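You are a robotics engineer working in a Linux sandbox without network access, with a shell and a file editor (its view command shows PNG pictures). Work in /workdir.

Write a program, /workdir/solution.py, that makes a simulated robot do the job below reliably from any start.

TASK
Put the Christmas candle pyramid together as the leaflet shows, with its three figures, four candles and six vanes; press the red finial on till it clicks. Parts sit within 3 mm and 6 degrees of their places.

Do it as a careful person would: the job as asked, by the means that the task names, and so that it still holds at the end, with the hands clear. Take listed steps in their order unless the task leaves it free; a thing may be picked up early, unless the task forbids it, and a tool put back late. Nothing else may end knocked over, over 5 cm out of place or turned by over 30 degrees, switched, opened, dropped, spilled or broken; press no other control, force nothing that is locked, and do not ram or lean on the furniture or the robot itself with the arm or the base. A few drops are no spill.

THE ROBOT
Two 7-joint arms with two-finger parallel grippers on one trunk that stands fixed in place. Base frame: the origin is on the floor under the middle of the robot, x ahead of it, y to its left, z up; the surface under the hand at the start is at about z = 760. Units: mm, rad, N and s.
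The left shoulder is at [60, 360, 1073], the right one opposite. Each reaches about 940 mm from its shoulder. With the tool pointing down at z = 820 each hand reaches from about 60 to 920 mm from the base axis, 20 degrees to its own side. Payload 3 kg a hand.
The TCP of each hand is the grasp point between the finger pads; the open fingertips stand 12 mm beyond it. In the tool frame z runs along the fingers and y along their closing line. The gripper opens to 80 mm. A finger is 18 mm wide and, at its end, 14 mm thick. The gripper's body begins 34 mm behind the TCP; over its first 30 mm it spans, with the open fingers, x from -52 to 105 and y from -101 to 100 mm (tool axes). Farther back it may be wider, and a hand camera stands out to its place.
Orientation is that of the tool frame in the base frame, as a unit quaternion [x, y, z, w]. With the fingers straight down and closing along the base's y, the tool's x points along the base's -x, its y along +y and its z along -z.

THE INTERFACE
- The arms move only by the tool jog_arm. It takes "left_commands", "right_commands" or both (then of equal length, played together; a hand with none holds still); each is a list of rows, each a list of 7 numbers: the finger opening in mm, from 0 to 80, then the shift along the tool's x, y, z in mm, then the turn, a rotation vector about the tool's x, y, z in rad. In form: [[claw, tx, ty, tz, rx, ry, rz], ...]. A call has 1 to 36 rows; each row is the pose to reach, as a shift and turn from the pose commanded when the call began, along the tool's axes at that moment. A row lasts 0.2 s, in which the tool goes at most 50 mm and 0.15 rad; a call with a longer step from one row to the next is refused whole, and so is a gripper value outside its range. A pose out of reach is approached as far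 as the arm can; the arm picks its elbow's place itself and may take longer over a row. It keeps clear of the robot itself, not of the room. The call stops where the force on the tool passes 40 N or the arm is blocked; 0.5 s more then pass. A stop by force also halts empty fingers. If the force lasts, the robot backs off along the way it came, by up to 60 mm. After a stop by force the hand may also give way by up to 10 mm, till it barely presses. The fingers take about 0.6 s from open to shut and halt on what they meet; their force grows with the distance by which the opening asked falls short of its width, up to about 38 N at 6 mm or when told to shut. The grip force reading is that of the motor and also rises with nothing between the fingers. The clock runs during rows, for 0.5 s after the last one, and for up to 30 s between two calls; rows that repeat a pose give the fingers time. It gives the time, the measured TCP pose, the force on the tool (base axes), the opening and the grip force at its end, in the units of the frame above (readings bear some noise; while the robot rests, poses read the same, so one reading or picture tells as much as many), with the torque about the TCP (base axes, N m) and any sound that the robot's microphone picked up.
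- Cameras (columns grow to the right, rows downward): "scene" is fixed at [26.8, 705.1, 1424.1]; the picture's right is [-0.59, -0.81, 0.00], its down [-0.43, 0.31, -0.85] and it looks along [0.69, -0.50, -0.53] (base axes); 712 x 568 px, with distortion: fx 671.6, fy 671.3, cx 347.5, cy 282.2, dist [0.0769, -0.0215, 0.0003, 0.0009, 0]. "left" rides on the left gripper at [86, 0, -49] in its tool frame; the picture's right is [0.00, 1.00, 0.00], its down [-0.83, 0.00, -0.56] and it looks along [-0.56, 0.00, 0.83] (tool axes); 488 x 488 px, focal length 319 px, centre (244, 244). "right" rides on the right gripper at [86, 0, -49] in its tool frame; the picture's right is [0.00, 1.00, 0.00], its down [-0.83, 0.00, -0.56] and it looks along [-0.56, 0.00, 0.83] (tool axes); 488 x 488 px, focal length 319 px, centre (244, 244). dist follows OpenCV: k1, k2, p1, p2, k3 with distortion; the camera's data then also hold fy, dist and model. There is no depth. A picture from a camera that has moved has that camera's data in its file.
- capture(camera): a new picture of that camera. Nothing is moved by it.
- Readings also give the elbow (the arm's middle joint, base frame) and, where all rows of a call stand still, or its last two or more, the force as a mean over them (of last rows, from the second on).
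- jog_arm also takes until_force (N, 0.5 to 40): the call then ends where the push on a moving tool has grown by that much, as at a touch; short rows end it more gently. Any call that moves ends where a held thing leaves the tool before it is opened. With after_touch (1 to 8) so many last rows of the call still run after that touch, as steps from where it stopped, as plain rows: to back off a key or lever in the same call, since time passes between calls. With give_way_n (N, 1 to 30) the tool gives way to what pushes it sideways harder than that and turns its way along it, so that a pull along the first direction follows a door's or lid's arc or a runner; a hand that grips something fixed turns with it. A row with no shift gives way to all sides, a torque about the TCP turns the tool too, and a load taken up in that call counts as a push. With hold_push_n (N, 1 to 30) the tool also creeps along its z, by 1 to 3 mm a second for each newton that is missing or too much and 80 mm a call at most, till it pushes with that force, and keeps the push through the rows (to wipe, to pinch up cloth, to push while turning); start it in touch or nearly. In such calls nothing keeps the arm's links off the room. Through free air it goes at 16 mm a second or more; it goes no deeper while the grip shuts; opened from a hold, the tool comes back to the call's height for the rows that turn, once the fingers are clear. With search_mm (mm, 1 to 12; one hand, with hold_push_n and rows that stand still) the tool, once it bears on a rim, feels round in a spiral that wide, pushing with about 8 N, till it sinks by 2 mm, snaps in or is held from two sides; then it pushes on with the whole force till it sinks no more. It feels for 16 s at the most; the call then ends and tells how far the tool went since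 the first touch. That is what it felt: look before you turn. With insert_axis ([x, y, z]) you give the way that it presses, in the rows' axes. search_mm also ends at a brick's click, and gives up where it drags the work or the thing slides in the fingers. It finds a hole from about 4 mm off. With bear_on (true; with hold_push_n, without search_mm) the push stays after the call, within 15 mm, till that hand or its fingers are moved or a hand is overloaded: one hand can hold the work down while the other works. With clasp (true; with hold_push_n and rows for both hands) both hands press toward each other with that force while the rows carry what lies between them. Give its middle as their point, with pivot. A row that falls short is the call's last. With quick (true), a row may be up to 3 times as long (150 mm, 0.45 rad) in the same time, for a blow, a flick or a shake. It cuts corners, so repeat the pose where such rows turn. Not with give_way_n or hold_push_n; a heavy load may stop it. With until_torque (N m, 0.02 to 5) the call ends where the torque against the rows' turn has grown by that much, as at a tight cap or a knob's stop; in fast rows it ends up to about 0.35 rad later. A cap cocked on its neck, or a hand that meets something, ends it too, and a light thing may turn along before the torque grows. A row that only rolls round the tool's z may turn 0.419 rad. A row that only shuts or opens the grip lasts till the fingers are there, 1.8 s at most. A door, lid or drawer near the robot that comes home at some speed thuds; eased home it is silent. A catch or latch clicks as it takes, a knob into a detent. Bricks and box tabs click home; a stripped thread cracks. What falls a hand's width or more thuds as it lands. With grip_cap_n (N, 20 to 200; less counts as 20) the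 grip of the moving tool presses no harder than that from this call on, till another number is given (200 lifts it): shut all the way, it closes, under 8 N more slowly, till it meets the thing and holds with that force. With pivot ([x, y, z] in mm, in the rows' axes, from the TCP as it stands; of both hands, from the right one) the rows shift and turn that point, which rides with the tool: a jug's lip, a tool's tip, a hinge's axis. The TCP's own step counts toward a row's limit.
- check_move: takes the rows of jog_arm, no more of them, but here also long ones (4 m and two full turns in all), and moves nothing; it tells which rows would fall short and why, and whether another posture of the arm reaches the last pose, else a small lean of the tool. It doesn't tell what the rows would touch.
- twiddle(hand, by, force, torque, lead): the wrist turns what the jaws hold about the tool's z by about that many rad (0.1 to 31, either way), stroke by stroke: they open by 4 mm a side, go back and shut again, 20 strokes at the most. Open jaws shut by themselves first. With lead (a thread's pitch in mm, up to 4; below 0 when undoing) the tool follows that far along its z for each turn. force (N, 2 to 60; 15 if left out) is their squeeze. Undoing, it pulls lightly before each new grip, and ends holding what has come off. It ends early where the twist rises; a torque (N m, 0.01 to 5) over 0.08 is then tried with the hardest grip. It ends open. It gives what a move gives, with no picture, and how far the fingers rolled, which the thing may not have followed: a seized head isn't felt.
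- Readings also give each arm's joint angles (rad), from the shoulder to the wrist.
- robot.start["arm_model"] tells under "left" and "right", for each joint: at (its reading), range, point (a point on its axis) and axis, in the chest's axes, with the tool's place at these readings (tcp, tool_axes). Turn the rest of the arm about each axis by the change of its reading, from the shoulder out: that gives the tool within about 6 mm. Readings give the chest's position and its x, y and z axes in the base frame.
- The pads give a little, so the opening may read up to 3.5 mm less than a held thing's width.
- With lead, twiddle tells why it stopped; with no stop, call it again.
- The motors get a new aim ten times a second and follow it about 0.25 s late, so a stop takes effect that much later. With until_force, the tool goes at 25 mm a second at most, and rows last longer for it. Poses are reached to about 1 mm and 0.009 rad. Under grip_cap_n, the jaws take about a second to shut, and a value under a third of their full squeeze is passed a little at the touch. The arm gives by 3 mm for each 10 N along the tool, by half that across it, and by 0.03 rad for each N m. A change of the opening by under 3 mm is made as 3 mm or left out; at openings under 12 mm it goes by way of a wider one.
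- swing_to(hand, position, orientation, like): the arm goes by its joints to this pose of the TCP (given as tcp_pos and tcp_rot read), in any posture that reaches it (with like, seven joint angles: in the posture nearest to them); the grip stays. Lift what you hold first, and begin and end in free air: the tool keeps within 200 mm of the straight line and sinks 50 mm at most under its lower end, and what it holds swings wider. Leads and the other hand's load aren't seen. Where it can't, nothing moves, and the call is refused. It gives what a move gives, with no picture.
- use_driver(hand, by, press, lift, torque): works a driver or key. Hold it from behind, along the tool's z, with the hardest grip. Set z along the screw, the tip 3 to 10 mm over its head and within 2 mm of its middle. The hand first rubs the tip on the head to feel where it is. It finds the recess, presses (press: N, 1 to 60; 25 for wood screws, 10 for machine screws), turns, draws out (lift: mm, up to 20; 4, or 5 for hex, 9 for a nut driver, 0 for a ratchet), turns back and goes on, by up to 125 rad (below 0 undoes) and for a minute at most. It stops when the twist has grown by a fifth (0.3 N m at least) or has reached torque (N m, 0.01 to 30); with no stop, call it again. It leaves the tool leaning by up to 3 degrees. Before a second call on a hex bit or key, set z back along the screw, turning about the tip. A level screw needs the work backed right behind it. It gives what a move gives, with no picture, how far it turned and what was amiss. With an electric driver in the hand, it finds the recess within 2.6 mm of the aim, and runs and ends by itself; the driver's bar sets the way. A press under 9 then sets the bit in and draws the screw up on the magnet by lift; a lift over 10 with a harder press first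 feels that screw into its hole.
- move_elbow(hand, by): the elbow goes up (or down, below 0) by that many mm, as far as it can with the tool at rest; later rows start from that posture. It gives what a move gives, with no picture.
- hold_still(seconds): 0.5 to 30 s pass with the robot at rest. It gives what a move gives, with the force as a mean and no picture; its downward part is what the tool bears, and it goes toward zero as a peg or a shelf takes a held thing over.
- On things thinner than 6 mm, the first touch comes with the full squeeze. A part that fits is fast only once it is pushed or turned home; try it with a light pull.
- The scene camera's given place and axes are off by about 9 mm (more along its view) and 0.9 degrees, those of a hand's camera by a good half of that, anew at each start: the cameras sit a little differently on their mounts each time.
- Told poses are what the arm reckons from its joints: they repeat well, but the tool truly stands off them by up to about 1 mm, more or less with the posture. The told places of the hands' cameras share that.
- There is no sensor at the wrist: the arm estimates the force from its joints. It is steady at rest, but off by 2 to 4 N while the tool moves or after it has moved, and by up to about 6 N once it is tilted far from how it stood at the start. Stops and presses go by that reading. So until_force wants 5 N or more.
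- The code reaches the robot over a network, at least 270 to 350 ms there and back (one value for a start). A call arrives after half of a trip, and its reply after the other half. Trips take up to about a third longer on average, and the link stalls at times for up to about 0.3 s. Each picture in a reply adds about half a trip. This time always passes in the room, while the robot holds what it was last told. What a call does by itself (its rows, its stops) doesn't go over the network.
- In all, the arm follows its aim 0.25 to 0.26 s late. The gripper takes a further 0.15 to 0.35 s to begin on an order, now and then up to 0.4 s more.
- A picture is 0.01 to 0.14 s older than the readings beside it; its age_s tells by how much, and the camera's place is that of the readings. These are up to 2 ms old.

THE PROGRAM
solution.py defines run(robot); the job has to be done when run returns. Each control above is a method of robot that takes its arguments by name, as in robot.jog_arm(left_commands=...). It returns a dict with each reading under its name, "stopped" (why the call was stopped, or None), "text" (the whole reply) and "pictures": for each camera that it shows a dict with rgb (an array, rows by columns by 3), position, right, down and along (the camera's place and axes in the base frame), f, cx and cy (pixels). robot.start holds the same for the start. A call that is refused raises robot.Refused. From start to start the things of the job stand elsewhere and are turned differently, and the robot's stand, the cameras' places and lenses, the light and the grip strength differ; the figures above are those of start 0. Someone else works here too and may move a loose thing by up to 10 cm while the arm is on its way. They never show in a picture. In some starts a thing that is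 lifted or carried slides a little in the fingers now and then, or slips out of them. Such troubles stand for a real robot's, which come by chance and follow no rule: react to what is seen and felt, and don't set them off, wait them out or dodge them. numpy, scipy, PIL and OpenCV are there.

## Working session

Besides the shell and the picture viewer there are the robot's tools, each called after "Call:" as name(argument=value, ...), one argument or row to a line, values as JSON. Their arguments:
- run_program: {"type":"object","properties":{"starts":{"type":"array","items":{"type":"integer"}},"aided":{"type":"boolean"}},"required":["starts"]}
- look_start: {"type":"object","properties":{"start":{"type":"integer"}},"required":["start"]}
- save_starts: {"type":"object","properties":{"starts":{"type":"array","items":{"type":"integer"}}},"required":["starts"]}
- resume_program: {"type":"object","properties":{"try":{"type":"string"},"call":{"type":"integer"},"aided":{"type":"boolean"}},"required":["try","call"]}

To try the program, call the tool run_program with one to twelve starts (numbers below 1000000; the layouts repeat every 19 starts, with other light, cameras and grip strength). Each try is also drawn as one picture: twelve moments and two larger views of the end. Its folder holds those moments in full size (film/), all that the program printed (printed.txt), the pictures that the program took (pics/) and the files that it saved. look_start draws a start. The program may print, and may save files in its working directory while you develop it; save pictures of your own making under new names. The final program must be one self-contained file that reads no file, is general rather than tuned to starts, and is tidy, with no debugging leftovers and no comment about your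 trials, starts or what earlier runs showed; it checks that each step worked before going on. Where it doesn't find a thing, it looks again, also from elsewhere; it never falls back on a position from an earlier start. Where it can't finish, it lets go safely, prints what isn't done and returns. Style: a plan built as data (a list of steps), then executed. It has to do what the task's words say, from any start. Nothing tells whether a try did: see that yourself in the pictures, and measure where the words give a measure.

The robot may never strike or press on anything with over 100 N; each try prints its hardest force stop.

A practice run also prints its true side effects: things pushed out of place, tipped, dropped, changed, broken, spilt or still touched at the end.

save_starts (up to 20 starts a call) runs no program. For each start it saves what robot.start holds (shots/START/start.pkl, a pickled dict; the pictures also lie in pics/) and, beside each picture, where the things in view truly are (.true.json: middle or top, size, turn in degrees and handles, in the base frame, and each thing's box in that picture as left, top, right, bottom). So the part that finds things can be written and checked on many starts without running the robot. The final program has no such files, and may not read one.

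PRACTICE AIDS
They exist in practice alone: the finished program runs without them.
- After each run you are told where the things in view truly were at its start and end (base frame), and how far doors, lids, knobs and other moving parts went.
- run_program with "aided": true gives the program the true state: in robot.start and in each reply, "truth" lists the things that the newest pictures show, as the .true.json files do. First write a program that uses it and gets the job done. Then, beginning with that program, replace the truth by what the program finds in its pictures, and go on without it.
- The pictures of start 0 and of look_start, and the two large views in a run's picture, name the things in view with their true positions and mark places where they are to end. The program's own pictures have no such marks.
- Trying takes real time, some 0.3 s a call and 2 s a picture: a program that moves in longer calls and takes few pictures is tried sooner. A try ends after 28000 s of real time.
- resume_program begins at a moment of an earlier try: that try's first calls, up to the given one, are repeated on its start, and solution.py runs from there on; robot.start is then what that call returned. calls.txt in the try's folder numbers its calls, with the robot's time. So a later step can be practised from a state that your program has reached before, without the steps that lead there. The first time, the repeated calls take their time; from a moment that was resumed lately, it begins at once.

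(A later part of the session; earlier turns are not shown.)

```bash
cd /workdir; cat src/c_parts.py src/g_survey.py
```

```text
# ---------------------------------------------------------------- the kit, each part upright in its own frame

TABLE = 760.0
LOOSE = (2, 2, 0.6, 1.5, 1.5, 3)


class Kind:
    """A sort of thing: its shape, the colours at some of its points, how it can rest, and how it can be gripped.

    likenesses are the turns that leave it looking the same, and spins those that it may have in its seat; heights
    are those over the table at which it may rest, and lays the ways in which it stays put when it is set down.
    The tool that puts it in should lean no more than lean."""

    def __init__(self, name, shape, marks, rests=(np.eye(4),), spins=(np.eye(4),), grips=(), heights=(0, 10),
                 border=(), likenesses=None, lays=(np.eye(4),), lean=180):
        self.name, self.shape, self.spins, self.grips, self.heights = name, shape, list(spins), list(grips), heights
        self.likenesses, self.round = likenesses or self.spins, len(spins) >= len(ROUND)
        self.marks = [(colour, np.array(points, float).reshape(-1, 3)) for colour, points in marks]
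        self.rests, self.lays = ([self.standing(pose) for pose in poses] for poses in (rests, lays))
        self.border, self.lean = border, lean
        self.colours = {colour for colours, _ in marks for colour in colours.split()}

    def standing(self, pose):
        return shift(0, 0, -apply(pose, self.shape._prepare().corners)[:, 2].min()) @ pose

    def tumbles(self):
        """Its rests, and enough other leanings to come near to any in which it may end when it falls."""
        poses, limit = list(self.rests), 9 if len(self.likenesses) > 2 else 19
        for tilt, spin in itertools.product(range(0, 181, 10), range(0, 360, 10)):
            pose = turn('y', tilt) @ turn('z', spin)
            if (np.array(poses)[:, 2, :3] @ (pose @ np.array(self.likenesses))[:, 2, :3].T).max() < np.cos(np.radians(limit)):
                poses.append(self.standing(pose))
        return poses


class Grip:
    """The tool's pose in a part's frame, the part's width between the pads, and how much the grip is disliked.

    Pads that meet a part askew have to span more than that width; settled is the pose once they have squared it up."""

    def __init__(self, pose, width, cost=0.0, span=None, settled=None):
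        self.pose, self.width, self.cost, self.span = pose, width, cost, span or width
        self.settled = pose if settled is None else settled


def pinches(frame, width, tilts, cost=0.0, turns=(0,), offsets=(0,)):
    """Grips that close along the frame's y, with the pads' middle at its origin or short of it by an offset."""
    return [Grip(frame @ turn('z', yaw) @ turn('y', 180 + tilt) @ shift(0, 0, -3.5 - offset), width,
                 cost + abs(tilt) / 60 + offset / 4) for yaw in turns for tilt in tilts for offset in offsets]


class Thing:
    """A thing of some kind, on its parent (another thing or a hand) or else loose in the room.

    Pictures may correct its pose by its slack, along and about the axes of its pivot. It counts as seen where more
    than its plainness of its edges match. Its misses are the holds with which something has gone wrong."""

    def __init__(self, kind, pose):
        self.kind, self.shape, self.plainness, self.misses = kind, kind.shape._prepare(), 0.47, []
        self.put(None, pose)

    def put(self, parent, pose, pivot=None, slack=LOOSE):
        pivot = shift(*apply(pose, self.shape.middle)) if pivot is None else pivot
        self.parent, self.slack = parent, slack
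        self.play, self.rest = Guess(inv(parent.pose) @ pivot if parent else pivot), Guess(inv(pivot) @ pose)

    @property
    def chain(self):
        return (self.parent.chain if self.parent else []) + [self.play, self.rest]

    @property
    def pose(self):
        return chained(self.chain)

    @property
    def middle(self):
        return apply(self.pose, self.shape.middle)


def plate(outline, low, high):
    """A flat piece of which only the upper rim shows well."""
    return Shape([], prism(outline, low, high).solids) + hole(outline, high)


def mirrored(half):
    return np.array([(x, -y) for x, y in half] + half[::-1], float)


def ring_of(count, radius, first=0.0, z=0.0):
    return [pose[:3, 3] for pose in around(count, radius, first, z)]


def axis_points(*heights):
    return [(0, 0, z) for z in heights]


UPRIGHT, LYING, UPTURNED = np.eye(4), turn('y', 90), turn('x', 180)
ON_EDGE = [turn('y', -8) @ turn('x', roll) for roll in (90, -90)]
ROUND = around(36, 0)
SLIGHT, STEEP = range(-40, 41, 10), range(-90, 91, 10)

CUPS = around(4, 93.5, 45, 19)
PILLAR_HOLES = around(2, 78, 0, 18)
RECESSES = around(3, 40, -90, 11)
SLOTS = around(6, 30, 0, 17)
BLADE, FLAT = shift(0, 0, 11.6) @ turn('x', 30), turn('x', 90) @ turn('y', 90)
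FOOT = lathe([(13, 0), (13, 8)], 24)
PILLAR_HALF = [(3.8, 0), (5, 1.2), (5, 11), (10, 11), (10, 22), (6.6, 27), (7.8, 36), (7.8, 62), (7, 72)]
BEAR_SIDE = np.array([(-13.2, 8), (-7.5, 8), (-6.3, 15), (2.3, 15), (3.2, 8), (8.3, 8), (9, 19.5), (16.5, 21.3),
                      (17.5, 23.5), (11.5, 31), (3.8, 32), (-10.5, 31), (-15, 27), (-15.8, 18.5)])
BEAR_BODY = Shape(prism(BEAR_SIDE, -6, 6).edges, [prism(BEAR_SIDE[piece], -6, 6).solids[0] for piece in (
    [0, 1, 2, 13], [3, 4, 5, 6], [2, 3, 6, 9, 10, 11, 12, 13], [6, 7, 8, 9])])
BOARD = turn('y', 27.8)

MAT = Kind('mat', plate(rectangle(269.6, 319.8, 16.2), 0, 10),
           [('grey', at_height(np.vstack([rectangle(250, 300), rectangle(258, 120), rectangle(100, 308)]), 10))],
           spins=around(2, 0), heights=(0,))
LEAFLET = Kind('leaflet', box(0, 3, -210.5, 210.5, 0, 297).at(BOARD),
               [('grey white', apply(BOARD, [(0, y, 7) for y in (0, -205, -100, 100, 205)]
                                    + [(0, y, z) for y in (-206, 206) for z in (50, 100)]))], heights=(0,),
               border=[(-6, y, 0) for y in (-150, -75, 0, 75, 150)] + [(2, y, 5) for y in (-222, 222)])
PIN_RACK = Kind('pin rack', prism(rectangle(30.3, 304), 0, 13.5),
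                [('pale', [(x, y, 13.5) for x in (-11, 11) for y in range(-148, 149, 37)])],
                spins=around(2, 0), heights=(10,))
VANE_RACK = Kind('vane rack', prism(rectangle(28, 301), 0, 15.5),
                 [('brown', [(x, y, 15.5) for x in (-10, 10) for y in (-146, -102, -51, 0, 51, 102, 146)])],
                 spins=around(2, 0), heights=(10,))
BASE = Kind('base', plate(circle(115, 96), 0, 18) + hole(circle(5.3), 0).copies(PILLAR_HOLES)
            + lathe([(16.1, 18), (16.1, 22), (7.3, 22), (6.3, 21), (6.3, 18)])
            + lathe([(16.9, -1), (16.9, 0), (10.5, 0), (10.5, 14), (8.6, 14), (7.4, 12.8), (7.4, 0)]).copies(CUPS),
            [('brass', ring_of(4, 11, 0, 21)), ('brass', ring_of(4, 105, 45, 21) + ring_of(4, 82, 45, 21)),
             ('dark', ring_of(2, 78, 0, 18))], spins=around(2, 0), heights=(0,))
TURNTABLE = Kind('turntable', lathe([(60.1, 0), (60.1, 11)], 64) + hole(circle(13.45), 0).copies(RECESSES)
                 + lathe([(11.5, 11), (11.5, 30), (7.4, 30), (6.4, 29), (6.4, 11)]) + hole(circle(6.4), 0, -1),
                 [('dark', axis_points(29)), ('white', ring_of(12, 56, 0, 11))], likenesses=around(3, 0),
                 grips=pinches(shift(0, 0, 22), 23, SLIGHT, turns=range(0, 360, 15)))
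SPINDLE = Kind('spindle', lathe([(4.8, 0), (6, 1.2), (6, 172), (4, 172), (4, 207), (3, 208)], 24),
               [('brass', axis_points(100, 20, 45, 70, 130, 165, 185, 204))], [UPRIGHT, LYING], ROUND,
               pinches(shift(0, 0, 183), 8, SLIGHT) + pinches(shift(0, 0, 155), 12, STEEP)
               + pinches(shift(0, 0, 100), 12, STEEP, 0.5), lays=[LYING])
SPRUCE = Kind('spruce', FOOT + lathe([(14.1, 13), (9.7, 29), (12.1, 29), (7, 44), (9.1, 44), (0.7, 66)], 24),
              [('green', axis_points(32, 46, 58) + ring_of(4, 9, 0, 19))], [UPRIGHT, turn('y', 92)], ROUND,
              pinches(shift(0, 0, 32), 23.5, STEEP) + pinches(shift(0, 0, 17.5), 27.5, STEEP, 0.5))
BEAR = Kind('bear', FOOT + BEAR_BODY.at(turn('x', 90)),
            [('brown', [(x, 0, z) for x, z in ((-3, 22), (-10, 26), (6, 26), (14, 24))]),
             ('brown table', [(x, 0, 29) for x in (0, -10, 9)]),
             ('pale', [(x, y, 6) for x in (0, -5, 5) for y in (-10, 10)]),
             ('pale', [(x, y, 6) for x in (0, -5, 5) for y in (-10, 10)])],
            [UPRIGHT, turn('x', 105), turn('x', -105)],
            grips=pinches(shift(-2, 0, 23), 12, STEEP, turns=(0, 180))
            + pinches(shift(0.9, 0, 24), 33.2, range(-60, 61, 10), 1.0, turns=(90, 270))
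            + pinches(shift(0, 0, 3) @ turn('z', 90), 26, range(60, 301, 15), 0.5, turns=(0, 180)))
PILLAR = Kind('pillar', lathe(PILLAR_HALF + [(9, 76)] + [(radius, 152 - z) for radius, z in PILLAR_HALF[::-1]], 24),
              [('pale', axis_points(76, 18, 45, 105, 135, 148))], [UPRIGHT, LYING],
              ROUND + [spin @ shift(0, 0, 152) @ UPTURNED for spin in ROUND],
              pinches(shift(0, 0, 135.5), 20, SLIGHT) + pinches(shift(0, 0, 103), 15.5, STEEP),
              heights=(0, 13), lays=[LYING])
BEAM = Kind('beam', prism(rectangle(188.5, 28, 12), 0, 12) + sum(
    (hole(circle(6.6), z, facing) + hole(circle(5.4), z, facing).copies(around(2, 78))
     for z, facing in ((12, 1), (0, -1))), Shape()),
    [('dark', [(x, 0, 12) for x in (0, -78, 78)]),
     ('brown', [(x, y, 12) for x in (-88, -55, -20, 20, 55, 88) for y in (-8, 8)])],
    spins=around(2, 0) + [spin @ shift(0, 0, 12) @ UPTURNED for spin in around(2, 0)], heights=(0, 5, 10),
    grips=sum((pinches(shift(x, 0, 11), 28, SLIGHT, abs(x) / 50) for x in range(-60, 61, 15)), []))
CANDLE = Kind('candle', lathe([(7, 0), (7, 68), (2, 75)], 24) + Shape([], box(-1, 1, -1, 1, 75, 83).solids),
              [('red', axis_points(40, 17, 28, 55, 70))], [UPRIGHT, LYING], ROUND,
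              pinches(shift(0, 0, 58), 14, STEEP, offsets=(0, 4)) + pinches(shift(0, 0, 34), 14, STEEP, 0.5)
              + pinches(shift(0, 0, 64), 14, (-80, 80), 1.0, turns=(0, 2.5, 5, 7.5), offsets=(5.3,)),
              lays=[UPRIGHT, LYING])
HUB = Kind('hub', lathe([(42.1, 0), (42.1, 17)], 48) + lathe([(10, 17), (10, 26)]) + hole(circle(4.2), 26)
           + hole(circle(4.2), 0, -1) + hole(rectangle(12.4, 6.5), 0).copies(SLOTS),
           [('dark', ring_of(6, 30, 0, 17)), ('brown', ring_of(6, 37, 30, 17) + ring_of(6, 18, 0, 17))],
           spins=around(6, 0), heights=(0, 5, 10),
           grips=pinches(shift(0, 0, 28), 20, SLIGHT, turns=range(0, 60, 15))
           + pinches(shift(30, 0, 8.5) @ FLAT, 17, (-30, 0, 30), 2.0, turns=(0, 180)))
VANE = Kind('vane', box(-7.7, 10.8, -5.95, 5.95, 0, 18.1) + box(-5.85, 5.85, -2.9, 2.9, -14.7, 0)
            + prism(mirrored([(10.8, 5.5), (63.5, 18.4), (69.5, 18.15), (74.5, 14.4), (78.4, 9.5), (81.4, 3)]),
                    -0.95, 0.95).at(BLADE),
            [('pale', [(1.5, 0, 12), (-5, 0, 15), (-4, 0, 3), (0, 0, -11)]),
             ('pale', apply(BLADE, [(25, 0, 0), (45, -9, 0), (45, 9, 0), (65, -13, 0), (65, 13, 0), (77, 0, 0)]))],
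            [UPRIGHT] + ON_EDGE + [turn('x', 160), turn('x', -30)],
            grips=pinches(shift(0.5, 0, 11.5), 11.9, STEEP, turns=(0, 180))
            + pinches(shift(5, 0, 12), 11.9, SLIGHT, 0.3, (0, 180))
            + sum((pinches(shift(0, 0, 1.7) @ turn('x', roll), 32.8, range(-50, 51, 10), turns=(0, 180),
                           offsets=(3.5, 5.5)) for roll in (90, -90)), [])
            + pinches(BLADE @ shift(1.55, 0, 11), 18.5, (-8, 0, 8), 3.0, (90, 270))
            + pinches(BLADE @ shift(48) @ FLAT, 1.9, (0,), turns=(0, 180))
            + pinches(BLADE @ shift(58) @ FLAT, 1.9, range(-120, 121, 15), 0.5, (0, 180)), lays=ON_EDGE)
FINIAL = Kind('finial', lathe([(9.45, 0), (9.45, 20), (4.5, 28), (1, 36)], 24) + hole(circle(4), 0, -1),
              [('red', axis_points(12, 22, 30) + ring_of(4, 6, 0, 4))],
              [LYING, turn('y', 60), turn('y', 112), UPRIGHT], ROUND,
              pinches(shift(0, 0, 18), 18.9, range(-20, 21, 10), -0.8, offsets=(3.5,))
              + pinches(shift(0, 0, 18), 18.9, (30, 40, 50, 60, -30, -40, -50, -60), offsets=(0, 3.5))
              + sum((pinches(shift(0, 0, z) @ turn('y', side), 18.9, range(-50, 51, 10), 0.5, offsets=(1.5,))
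                     for z in (-2, 8) for side in (90, -90)), []), lays=[UPRIGHT, LYING], lean=20)


# ---------------------------------------------------------------- calibrating the cameras and surveying the table

NEAR, FAR = 535, 1030
LEFT_KIT = [(TURNTABLE, 1), (CANDLE, 4), (PILLAR, 2), (SPINDLE, 1), (SPRUCE, 2), (BEAR, 1)]
LEFT_SPOTS = [(620, 100, 0), (650, 260, 0), (650, 420, 0), (760, 460, 0), (850, 400, 90), (850, 380, 90), (850, 250, 40)]
RIGHT_SPOTS = [(620, -100, 0), (650, -260, 0), (650, -420, 0), (760, -470, 0), (880, -400, 0), (880, -230, 0),
               (760, -300, 0), (760, -200, 0)]
WHOLE_HALF = [(x, y, TABLE) for x, y in ((630, -60), (630, -280), (630, -500), (850, -500), (850, -300), (850, -120))]
RIGHT_KIT = [(HUB, 1), (BEAM, 1), (VANE, 6), (FINIAL, 1)]


def own_pads(pictures):
    return [(picture, PAD, chain) for picture in pictures for shape, chain in picture.hands
            if shape is FINGER and chain[0] is picture.chain[0]]


def calibrate_on_pads(arm, pictures):
    """Finds the camera's place on the hand, and its colour cast, from the open fingers in its pictures."""
    offsets = np.mgrid[-15:15.1:0.8, -15:15.1:0.8, -27:27.1:1.5].reshape(3, -1).T.astype(np.float32)
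    arm.mount.pose, scores = CAMERA, 0
    for picture, shape, chain in own_pads(pictures):
        points, _, normals = visible_edges(picture, shape, chain, 60)
        slopes = np.dstack(np.gradient(np.log(cv2.GaussianBlur(picture.rgb.mean(2), (0, 0), 1.0) + 30))[::-1])
        seen = apply(inv(picture.pose) @ chained(chain), points).astype(np.float32)
        found = [picture.sample(picture.pixels(seen - part[:, None]), slopes) for part in np.array_split(offsets, 4)]
        scores = scores + np.minimum(np.abs((np.vstack(found) * normals).sum(-1)), 0.1).mean(1)
    arm.mount.pose = CAMERA @ shift(*offsets[scores.argmax()])
    shanks = [apply(pose, (x, 7, z)) for pose in finger_poses(arm.width) for x in (-5, -2, 2, 5) for z in (-10, -12)]
    colours = np.vstack([picture.sample(picture.project(apply(chained(picture.chain[:-1]), shanks))[None])[0]
                         for picture in pictures])
    arm.cast[:2] = np.median(log_colours(colours), axis=0)[:2] - (-0.065, 0.075)


def calibrate_on_base(arm, base, pictures, slack):
    """Refines the camera's place and axes so that all its views of the base agree; gives the share that matches."""
    for count in range(1, len(pictures) + 1):
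        arm.mount.trust((1.5, 0.7))
        arm.bias.trust((1.5, 0.01))
        base.play.trust(slack)
        for picture in pictures:
            picture.chain[0].trust((0.4, 0.03))
        shares, _ = fit([(picture, base.shape, base.chain) for picture in pictures[:count]] + own_pads(pictures[:2]),
                        (10, 8, 6, 4, 3, 2, 1.5))
    for guess in [arm.mount, arm.bias, base.play] + [picture.chain[0] for picture in pictures]:
        guess.trust(None)
    spots = apply(base.pose, ring_of(24, 35, 0, 18) + ring_of(24, 60, 0, 18))
    wood = np.median([log_colours(picture.sample(picture.project(spots)[None])) for picture in pictures], axis=(0, 1, 2))
    arm.cast += (wood - (0.415, -0.22, 4.38) - arm.cast) * (0.5, 0.5, 0.8)
    return shares[:len(pictures)].min()


def square_round(middle, half):
    return np.add(middle, at_height(rectangle(2 * half, 2 * half), 0))


def take_in(bench, pictures, things):
    """Adds things to the bench, and to what the pictures show."""
    bench.things += things
    for picture in pictures:
        picture.covers = picture.covers + [(thing.shape, thing.chain) for thing in things]


def find_base(bench):
    """Finds the base and calibrates both cameras on it; gives the pictures that this took."""
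    left, right = bench.arms
    pictures = []
    for arm in (right, left):
        first = bench.look(arm)
        bench.park(arm)
        calibrate_on_pads(arm, [first, bench.look(arm)])
    for y in (50, 300, -150):
        pictures += bench.look_round(left, square_round((780, y, TABLE), 100), 450, 1)
        for base in candidates(BASE, pictures, [], (NEAR, -600), (FAR, 600))[:1]:
            if base.score > 0.3:
                views = bench.look_round(left, square_round(base.middle, 80), 280, 4)
                if calibrate_on_base(left, base, views, (10, 10, 0.05, 0.01, 0.01, 5)) > 0.4:
                    bench.park(left)
                    more = bench.look_round(right, square_round(base.middle, 80), 280, 4)
                    if calibrate_on_base(right, base, more, (0.5, 0.5, 0.05, 0.01, 0.01, 0.1)) < 0.4:
                        raise Trouble('the right camera could not be calibrated')
                    base.put(None, base.pose, slack=(0.2, 0.2, 0.02, 0.01, 0.01, 0.05))
                    take_in(bench, pictures + views + more, [base])
                    return pictures + views + more
    raise Trouble('the base was not found')


def look_closer(bench, point, half=40, span=200, count=2, but=()):
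    """Pictures of a place, by the arm that is nearer to it if that one can get there."""
    arms = sorted(bench.arms, key=lambda arm: (bool(arm.held), np.linalg.norm(point - SHOULDER * mirror(arm.side)[:3])))
    for arm in arms:
        with contextlib.suppress(Trouble):
            return bench.look_round(arm, square_round(point, half), span, count, but)
    return []


def sweep(bench, pictures, arm, spots):
    """Looks at each of the spots, from where it has not been seen yet."""
    for spot in spots:
        with contextlib.suppress(Trouble):
            earlier = [picture.pose for picture in pictures if picture.shows(spot, 450)]
            bench.watch(arm, square_round(spot, 80), 300, earlier[-4:], elevation=55 - (spot[2] - TABLE) / 4)
            pictures.append(bench.look(arm))
    bench.park(arm)


def seek(bench, pictures, kind, count, low, high, fallen=False):
    """Adds so many things of a kind between two corners to the bench.

    It looks closer at what is doubtful, and all over the table again for what is missing."""
    found, inspected, sweeps = [], [np.zeros(3)], 0
    while len(found) < count:
        things = candidates(kind, pictures, bench.things, low, high, count - len(found), fallen)
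        bar = max([SURE] + [thing.score + 0.05 for thing in things[count - len(found):]])
        fresh = [thing for thing in things if np.linalg.norm(inspected - thing.middle, axis=1).min() > 30]
        sure = [thing for thing in things[:count - len(found)] if thing.score > (bar if thing in fresh else LIKELY)]
        doubtful = [thing for thing in fresh if thing.score > DOUBTFUL][:2]
        take_in(bench, pictures, sure)
        found += sure
        if sure:
            continue
        if doubtful and len(inspected) < 5 * (sweeps + 1):
            for thing in doubtful:
                pictures += look_closer(bench, thing.middle, thing.shape.radius, max(200, 2 * thing.shape.radius))
                inspected.append(thing.middle)
        elif sweeps < 2:
            low, high, sweeps = np.minimum(low, (NEAR, -650)), np.maximum(high, (FAR, 750)), sweeps + 1
            for arm in bench.arms:
                sweep(bench, pictures, arm, np.array(WHOLE_HALF) * mirror(arm.side)[:3])
        else:
            raise Trouble(f'a {kind.name} was not found')
    return found


def seek_tray(bench, pictures, rack, offset, low, high):
    """Adds a mat to the bench, and the rack that stands on it so far from its middle."""
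    (mat,) = seek(bench, pictures, MAT, 1, low, high)
    pose, share = max((settle(rack, mat.pose @ spin @ shift(offset, 0, 10), pictures) for spin in MAT.spins),
                      key=lambda found: found[1])
    if share > 0.2:
        take_in(bench, pictures, [Thing(rack, pose)])
    else:
        seek(bench, pictures, rack, 1, low, high)


def take_stock(bench, pictures):
    y = bench.all_of(BASE)[0].middle[1]
    seek(bench, pictures, LEAFLET, 1, (850, y - 300), (1200, y + 300))
    for tray, kit, corners in (((VANE_RACK, 22), RIGHT_KIT, ((NEAR, y - 600), (FAR, y + 150))),
                               ((PIN_RACK, 98), LEFT_KIT, ((NEAR, y - 100), (FAR, y + 600)))):
        seek_tray(bench, pictures, *tray, *corners)
        for kind, count in kit:
            seek(bench, pictures, kind, count, *corners)


def survey(bench):
    """Finds all the parts and what holds them."""
    pictures = find_base(bench)
    for arm, spots in zip(bench.arms[::-1], (RIGHT_SPOTS, LEFT_SPOTS)):
        sweep(bench, pictures, arm, np.add(spots, (0, bench.all_of(BASE)[0].middle[1], TABLE)))
    take_stock(bench, pictures)
    bench.fixed.remove(UNSEEN)
    colour_maps.cache_clear()
```

```bash
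cd /workdir; cat src/z_dev.py; cat build.sh; cat tmp/pc.py; sed -n 728,746p runs/035_start98/calls.txt | cut -c1-400
```

```text
# ================================================================ development only
import io, os, pickle, time
np.set_printoptions(precision=2, suppress=True, linewidth=170)
KINDS = {k.name: k for k in list(globals().values()) if isinstance(k, Kind)}
NAMED = {n: globals()[n] for n in ('TABLE_TOP', 'BEYOND', 'UNSEEN', 'STREWN', 'PAD', 'FINGER', 'PALM', 'FITTINGS')}


class Proxy:
    def __init__(self, robot, calls=0):
        self.__dict__.update(robot_=robot, calls=calls, start=robot.start, Refused=robot.Refused, last=robot.start)

    def __getattr__(self, name):
        def call(**kw):
            self.calls += 1
            LOG['t'] = self.last['time'] + time.process_time() - LOG.get('cpu', 0)
            try: reply = getattr(self.robot_, name)(**kw)
            finally: LOG['cpu'] = time.process_time()
            if 'time' in reply: self.last = reply
            return reply
        return call


class Saver(pickle.Pickler):
    def persistent_id(self, o):
        if isinstance(o, Kind): return ('kind', o.name)
        if isinstance(o, Proxy) or type(o).__name__ == 'Fake': return ('robot', 0)
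        if isinstance(o, Shape):
            for n, s in NAMED.items():
                if s is o: return ('named', n)
            for k in KINDS.values():
                if k.shape is o: return ('shape', k.name)


class Loader(pickle.Unpickler):
    def persistent_load(self, p):
        return {'kind': lambda: KINDS[p[1]], 'robot': lambda: self.robot, 'named': lambda: NAMED[p[1]],
                'shape': lambda: KINDS[p[1]].shape._prepare()}[p[0]]()

    def find_class(self, module, name):
        return globals()[name] if name in globals() and isinstance(globals()[name], type) and 'numpy' not in module else super().find_class(module, name)


def save(obj, name):
    import sys, types
    mod = sys.modules.setdefault(__name__, types.ModuleType(__name__))
    for n, v in list(globals().items()):
        if isinstance(v, type) and getattr(v, '__module__', None) == __name__: setattr(mod, n, v)
    with open(name, 'wb') as f: Saver(f).dump(obj)


def restore(name, robot=None):
    with open(name, 'rb') as f:
        loader = Loader(f); loader.robot = robot
        out = loader.load()
        for t in (out[0] if type(out) is tuple else out).things: vars(t).setdefault('plainness', 0.47); t.misses = [m for m in vars(t).get('misses', []) if hasattr(m, 'tool')]
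        for a in (out[0] if type(out) is tuple else out).arms: vars(a).setdefault('clicked', False)
        return out


def pp(T): return '%s yaw %.1f tilt %.1f' % (T[:3, 3], yaw_of(T), tilt_of(T))


def overlay(p, items, size=488, full=True, pad=14):
    pts = [visible_edges(p, s, c, 900)[1] for s, c in items]
    P = np.vstack(pts + [np.zeros((0, 2))])
    if full or not len(pts[0]): lo = np.zeros(2); w = p.size.max()
    else: Q = pts[0]; w = max((Q.max(0) - Q.min(0)).max() + 2 * pad, 150); lo = (Q.max(0) + Q.min(0)) / 2 - w / 2
    s = size / w
    im = cv2.warpAffine(np.ascontiguousarray(p.rgb.astype('u1')[..., ::-1]), np.array([[s, 0, -lo[0] * s], [0, s, -lo[1] * s]]), (size, size), flags=cv2.INTER_CUBIC)
    im = (255 * (im / 255.) ** 0.8).astype('u1')
    for q in (P - lo) * s: cv2.circle(im, tuple(int(round(v * 8)) for v in q), 6 if s > 2 else 2, (0, 255, 0), -1, cv2.LINE_AA, 3)
    return im


def sheet(ims, cols, name):
    ims = ims + [ims[0] * 0] * (-len(ims) % cols)
    cv2.imwrite(name, np.vstack([np.hstack(ims[i:i + cols]) for i in range(0, len(ims), cols)]))



import json, traceback
G = globals()
LOG = dict(shots=[], quiet=False, taken=[])


def desc(h):
    if isinstance(h, InHand): return 'inhand'
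    z = h.tool[:3, 2]; g = inv(h.pose) @ h.tool
    return '%s[w%.0f o%.0f at %s lean %.0f az %.0f]' % (h.arm.side[0], h.grip.width, h.opening, np.round(g[:3, 3]).astype(int), np.degrees(np.arccos(np.clip(-z[2],-1,1))), np.degrees(np.arctan2(-z[1], -z[0])) % 360)


def vec(T): return np.array2string(to_vector(T) * [1, 1, 1, 57.3, 57.3, 57.3], precision=2, suppress_small=True, separator=' ')


def instrument(robot, log):
    def say(*a): print('%4d %5.0fs' % (robot.calls, robot.last['time']), *a, file=log, flush=True)
    G['say'] = say
    def wrap(owner, name, after):
        get, put = (G.get, G.__setitem__) if owner is None else (lambda n: getattr(owner, n), lambda n, v: setattr(owner, n, v))
        f = get(name)
        if f is None: return
        def g(*a, **k):
            try: r = f(*a, **k)
            except Trouble as e: after(e, *a, **k); raise
            after(r, *a, **k); return r
        put(name, g)
    def on_call(r, arm, control, **k):
        if isinstance(r, Trouble): return say('  REFUSED', r)
        if control == 'capture': return
        rows = k.get(arm.side + '_commands', [])
        if control == 'swing_to':
            q = np.array(r[arm.side + '_joint angles']); d = np.abs(q - arm.joints).max(); late = r['time'] - LOG['t'] - 1.15 - 1.32 * d
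            return say('   ', arm.side[0], 'swing', 'L' if arm.held else '', 'tcp', np.array(r[arm.side + '_tcp_pos']), 'q', q, 'd %.1f err %.2f late %.1f' % (d, np.abs(q - k['like']).max(), late), 'w', r[arm.side + '_grip_width'], 'STOP ' + str(r['stopped']) if r['stopped'] else '', r['text'].partition('heard')[2][:60])
        extra = [l for l in r['text'].splitlines() if any(w in l.lower() for w in ('sound', 'heard', 'click', 'thud', 'sank', 'touch'))]
        say('   ', arm.side[0], control, len(rows) or '', {a: b for a, b in k.items() if 'commands' not in a and a not in ('hand', 'position', 'like', 'orientation')} or '', 'tcp', np.array(r[arm.side + '_tcp_pos']), 'F', np.array(r[arm.side + '_force']), 'w', r[arm.side + '_grip_width'], 'STOP ' + str(r['stopped']) if r['stopped'] else '', *extra)
    wrap(Arm, 'call', on_call)
    def on_refit(r, *a, **k): LOG['shares'].append(r)
    LOG['shares'] = []
    wrap(None, 'refit', on_refit)
    def on_track(r, pictures, things, *a, **k):
        t = things[0]; arm = t.parent if isinstance(t.parent, Arm) else None
        say('  track', t.kind.name, 'LOST' if r else '', np.round(np.max(LOG['shares'], 0), 2), 'n%d' % len(LOG['shares']), 'in hand ' + vec(t.play.pose) if arm else pp(t.pose), *(['on host', vec(inv(things[1].pose) @ t.pose)] if len(things) > 1 else []))
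        LOG['shares'] = []
        for p in pictures[-2:]:
            im = overlay(p, [(s, c) for th in things for s, c in p.covers if c[-1] is th.rest], 390, False, 40)
            cv2.putText(im, '%d %s' % (robot.calls, t.kind.name), (4, 16), 0, 0.55, (0, 255, 255), 2); LOG['shots'].append(im)
    wrap(None, 'track', on_track)
    def on_choose(r, bench, things, *a, **k):
        if not r: return say('choose NONE', [pp(t.pose) for t in things])
        cost, src, passing, put = r
        say('choose', src.thing.kind.name, 'cost %.1f' % cost, pp(src.thing.pose), desc(src), '=> ' + desc(passing[1]) if passing else '', '->', desc(put))
    wrap(None, 'choose', on_choose)
    wrap(None, 'choose_any', lambda r, *a: say('choose_any', r and (desc(r), pp(r.thing.pose), 'span %.0f skew %.0f cost %.1f' % (r.grip.span, angle_between(r.grip.pose, r.grip.settled), r.grip.cost))))
    wrap(None, 'press_home', lambda r, arm, *a: say('PRESS', r))
    push = G['push_till_click']; skips = [1] * (CFG.get('cone', 0) and round(robot.start['left_tcp_pos'][0] * 10) % 3 == 0)
    G['push_till_click'] = lambda arm: (skips.pop(), say('FORCED CONE'), False)[2] if skips else push(arm)
    def loud(*a, file=None, **k):
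        import builtins
        builtins.print(*a, file=file, **k)
        if file is None: say('PRINT', *a)
    G['print'] = loud
    def on_look(r, bench, *a):
        LOG['taken'].append(r)
        if UNSEEN not in bench.fixed: del LOG['taken'][:-12]
    wrap(Bench, 'look', on_look)
    def on_seek(r, bench, pictures, kind, *a, **k):
        say('seek', kind.name, r if isinstance(r, Trouble) else [('%.2f' % t.score, np.round(t.middle).astype(int).tolist(), round(tilt_of(t.pose))) for t in r])
    wrap(None, 'seek', on_seek)


def run(robot):
    cfg = CFG
    robot = Proxy(robot); first = 0; t = time.time(); log = open('log.txt', 'w')
    instrument(robot, log)
    if cfg.get('from'):
        bench, robot.calls, first = restore('/workdir/runs/' + cfg['from'], robot)
        first = cfg.get('first', first)
        for a in bench.arms: a.robot = robot
        if 'time' not in robot.last: robot.last = {'time': 0}
    else:
        bench = Bench(robot)
    def checkpoint(k):
        save((bench, robot.calls, k), 'ck%02d.pkl' % k); say('CHECKPOINT', k, 'call', robot.calls, 'real %.0f' % (time.time() - t))
    def flush(name):
        if LOG['shots']: sheet(LOG['shots'][:40], 5 if len(LOG['shots']) < 21 else 6, name)
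        LOG['shots'] = []
    k = -1
    try:
        if not cfg.get('from'):
            try: survey(bench)
            finally:
                taken = LOG['taken']
                sheet([overlay(p, [(t.shape, t.chain) for t in bench.things], 330) for p in taken[4:]], 6, 'survey.png')
                if cfg.get('keep'):
                    for p in taken: p.rgb = p.rgb.astype('f2')
                    save((bench, taken), 'survey.pkl')
            taken = None
            checkpoint(0)
        if cfg.get('exec'): exec(open('/workdir/' + cfg['exec']).read(), dict(G, bench=bench, robot=robot))
        for k in range(first, min(len(PLAN), cfg.get('until', 99))):
            LOG['taken'] = []
            with contextlib.suppress(*[] if PLAN[k].needed else [Trouble]):
                if k not in cfg.get('skip', []): carry_out(bench, PLAN[k])
            flush('step%02d.png' % k); checkpoint(k + 1)
        if cfg.get('until', 99) >= len(PLAN): stand_back(bench)
        print('ALL STEPS DONE')
    except Exception as e:
        print('FAILED at step', k, repr(e) if isinstance(e, Trouble) else traceback.format_exc()[-1500:])
    finally:
        flush('last.png')
        if k >= 0: save((bench, LOG['taken'][-30:]), 'last.pkl')
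        import resource
        print('calls', robot.calls, 'sim', robot.last['time'], 'real %.0f' % (time.time() - t), 'cpu %.0f' % time.process_time(), 'MB', resource.getrusage(0).ru_maxrss // 1024)
#!/bin/bash
# usage: build.sh [final]
cd /workdir
cat src/a_geom.py src/b_fit.py src/c_parts.py src/d_find.py src/e_arm.py src/f_room.py $(ls src/g_*.py src/h_*.py src/i_*.py src/j_*.py 2>/dev/null) > eng.py
if [ "$1" = final ]; then cp eng.py solution.py; else (cat eng.py src/z_dev.py; echo "CFG = $(cat dev.json)") > solution.py; fi
"""python tmp/pc.py RUN:call ... : the picture taken at each call -> tmp/a.png"""
import sys,json,glob,os,cv2,numpy as np
def pics(run):
    caps=[int(l.split()[0]) for l in open(f'runs/{run}/calls.txt') if l.split() and l.split()[0].isdigit() and 'capture' in l]
    fs=sorted(glob.glob(f'runs/{run}/pics/*.png'),key=lambda f:int(os.path.basename(f).split('_')[0]))
    fs=[f for f in fs if not os.path.basename(f).startswith('000')]
    return dict(zip(caps[::-1],fs[::-1]))
if __name__=='__main__':
    T=[]
    for a in sys.argv[1:]:
        run,c=a.split(':'); P=pics(run); c=min(P,key=lambda k:abs(k-int(c)))
        im=cv2.imread(P[c]); im=(255*(im/255.)**.8).astype('u1'); cv2.putText(im,'%s %d'%(run[-2:],c),(4,18),0,.6,(0,255,255),2); T.append(im)
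    cols=4; T+=[T[0]*0]*(-len(T)%cols); cv2.imwrite('tmp/a.png',np.vstack([np.hstack(T[i:i+cols]) for i in range(0,len(T),cols)]))
728 1323.6 s capture
729 1326.0 s swing_to
730 1327.4 s swing_to
731 1329.6 s swing_to
732 1332.0 s swing_to
733 1332.4 s capture
734 1332.8 s capture
735 1335.8 s jog_arm
736 1336.2 s capture
737 1338.4 s jog_arm
738 1340.0 s jog_arm
739 1342.5 s jog_arm
740 1345.0 s jog_arm
741 1347.4 s jog_arm
742 1349.7 s jog_arm
743 1352.0 s jog_arm
744 1354.1 s jog_arm
745 1356.8 s jog_arm
746 1359.2 s jog_arm
```

```bash
cd /workdir; ./py tmp/pc.py 035_start98:728 035_start98:733 035_start98:734 035_start98:736; ls runs/035_start98/film; cat runs/035_start98/printed.txt | tail -15
```

```text
00_0s.png
01_40s.png
02_83s.png
03_155s.png
04_214s.png
05_305s.png
06_470s.png
07_657s.png
08_854s.png
09_1000s.png
10_1172s.png
11_1359s.png
put a vane on the hub: the vane stopped 13.6 mm short
put a finial on the spindle: the finial lies otherwise than planned for
put a finial on the spindle: the right hand was stopped: stopped in row 8 (left hand): the force on the tool passed its limit at 47 N (the readings are from after the stop) (hand on the other arm); the commanded pose is now the measured one
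put a finial on the spindle: the left hand was stopped: stopped in row 4 (left hand): the force on the tool changed by as much as was asked (hand on the other arm); the commanded pose now lies on the row's line, as far along as the tool got
put a finial on the spindle: the left hand was stopped: stopped in row 4 (left hand): the force on the tool changed by as much as was asked (hand on the other arm); the commanded pose now lies on the row's line, as far along as the tool got
put a finial on the spindle: the left hand was stopped: stopped in row 4 (left hand): the force on the tool changed by as much as was asked (hand on the other arm); the commanded pose now lies on the row's line, as far along as the tool got
put a finial on the spindle: the left hand was stopped: stopped in row 4 (left hand): the force on the tool changed by as much as was asked (hand on the other arm); the commanded pose now lies on the row's line, as far along as the tool got
put a finial on the spindle: the left hand was stopped: stopped in row 3 (left hand): the force on the tool changed by as much as was asked (hand on the other arm); the commanded pose now lies on the row's line, as far along as the tool got
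put a finial on the spindle: the left hand was stopped: stopped in row 4 (left hand): the force on the tool changed by as much as was asked (hand on the other arm); the commanded pose now lies on the row's line, as far along as the tool got
put a finial on the spindle: the left hand was stopped: stopped in row 4 (left hand): the force on the tool changed by as much as was asked (hand on the other arm); the commanded pose now lies on the row's line, as far along as the tool got
FAILED at step 15 Trouble('it could not put a finial on the spindle')
calls 746 sim 1359.2 real 2376 cpu 264 MB 364
```

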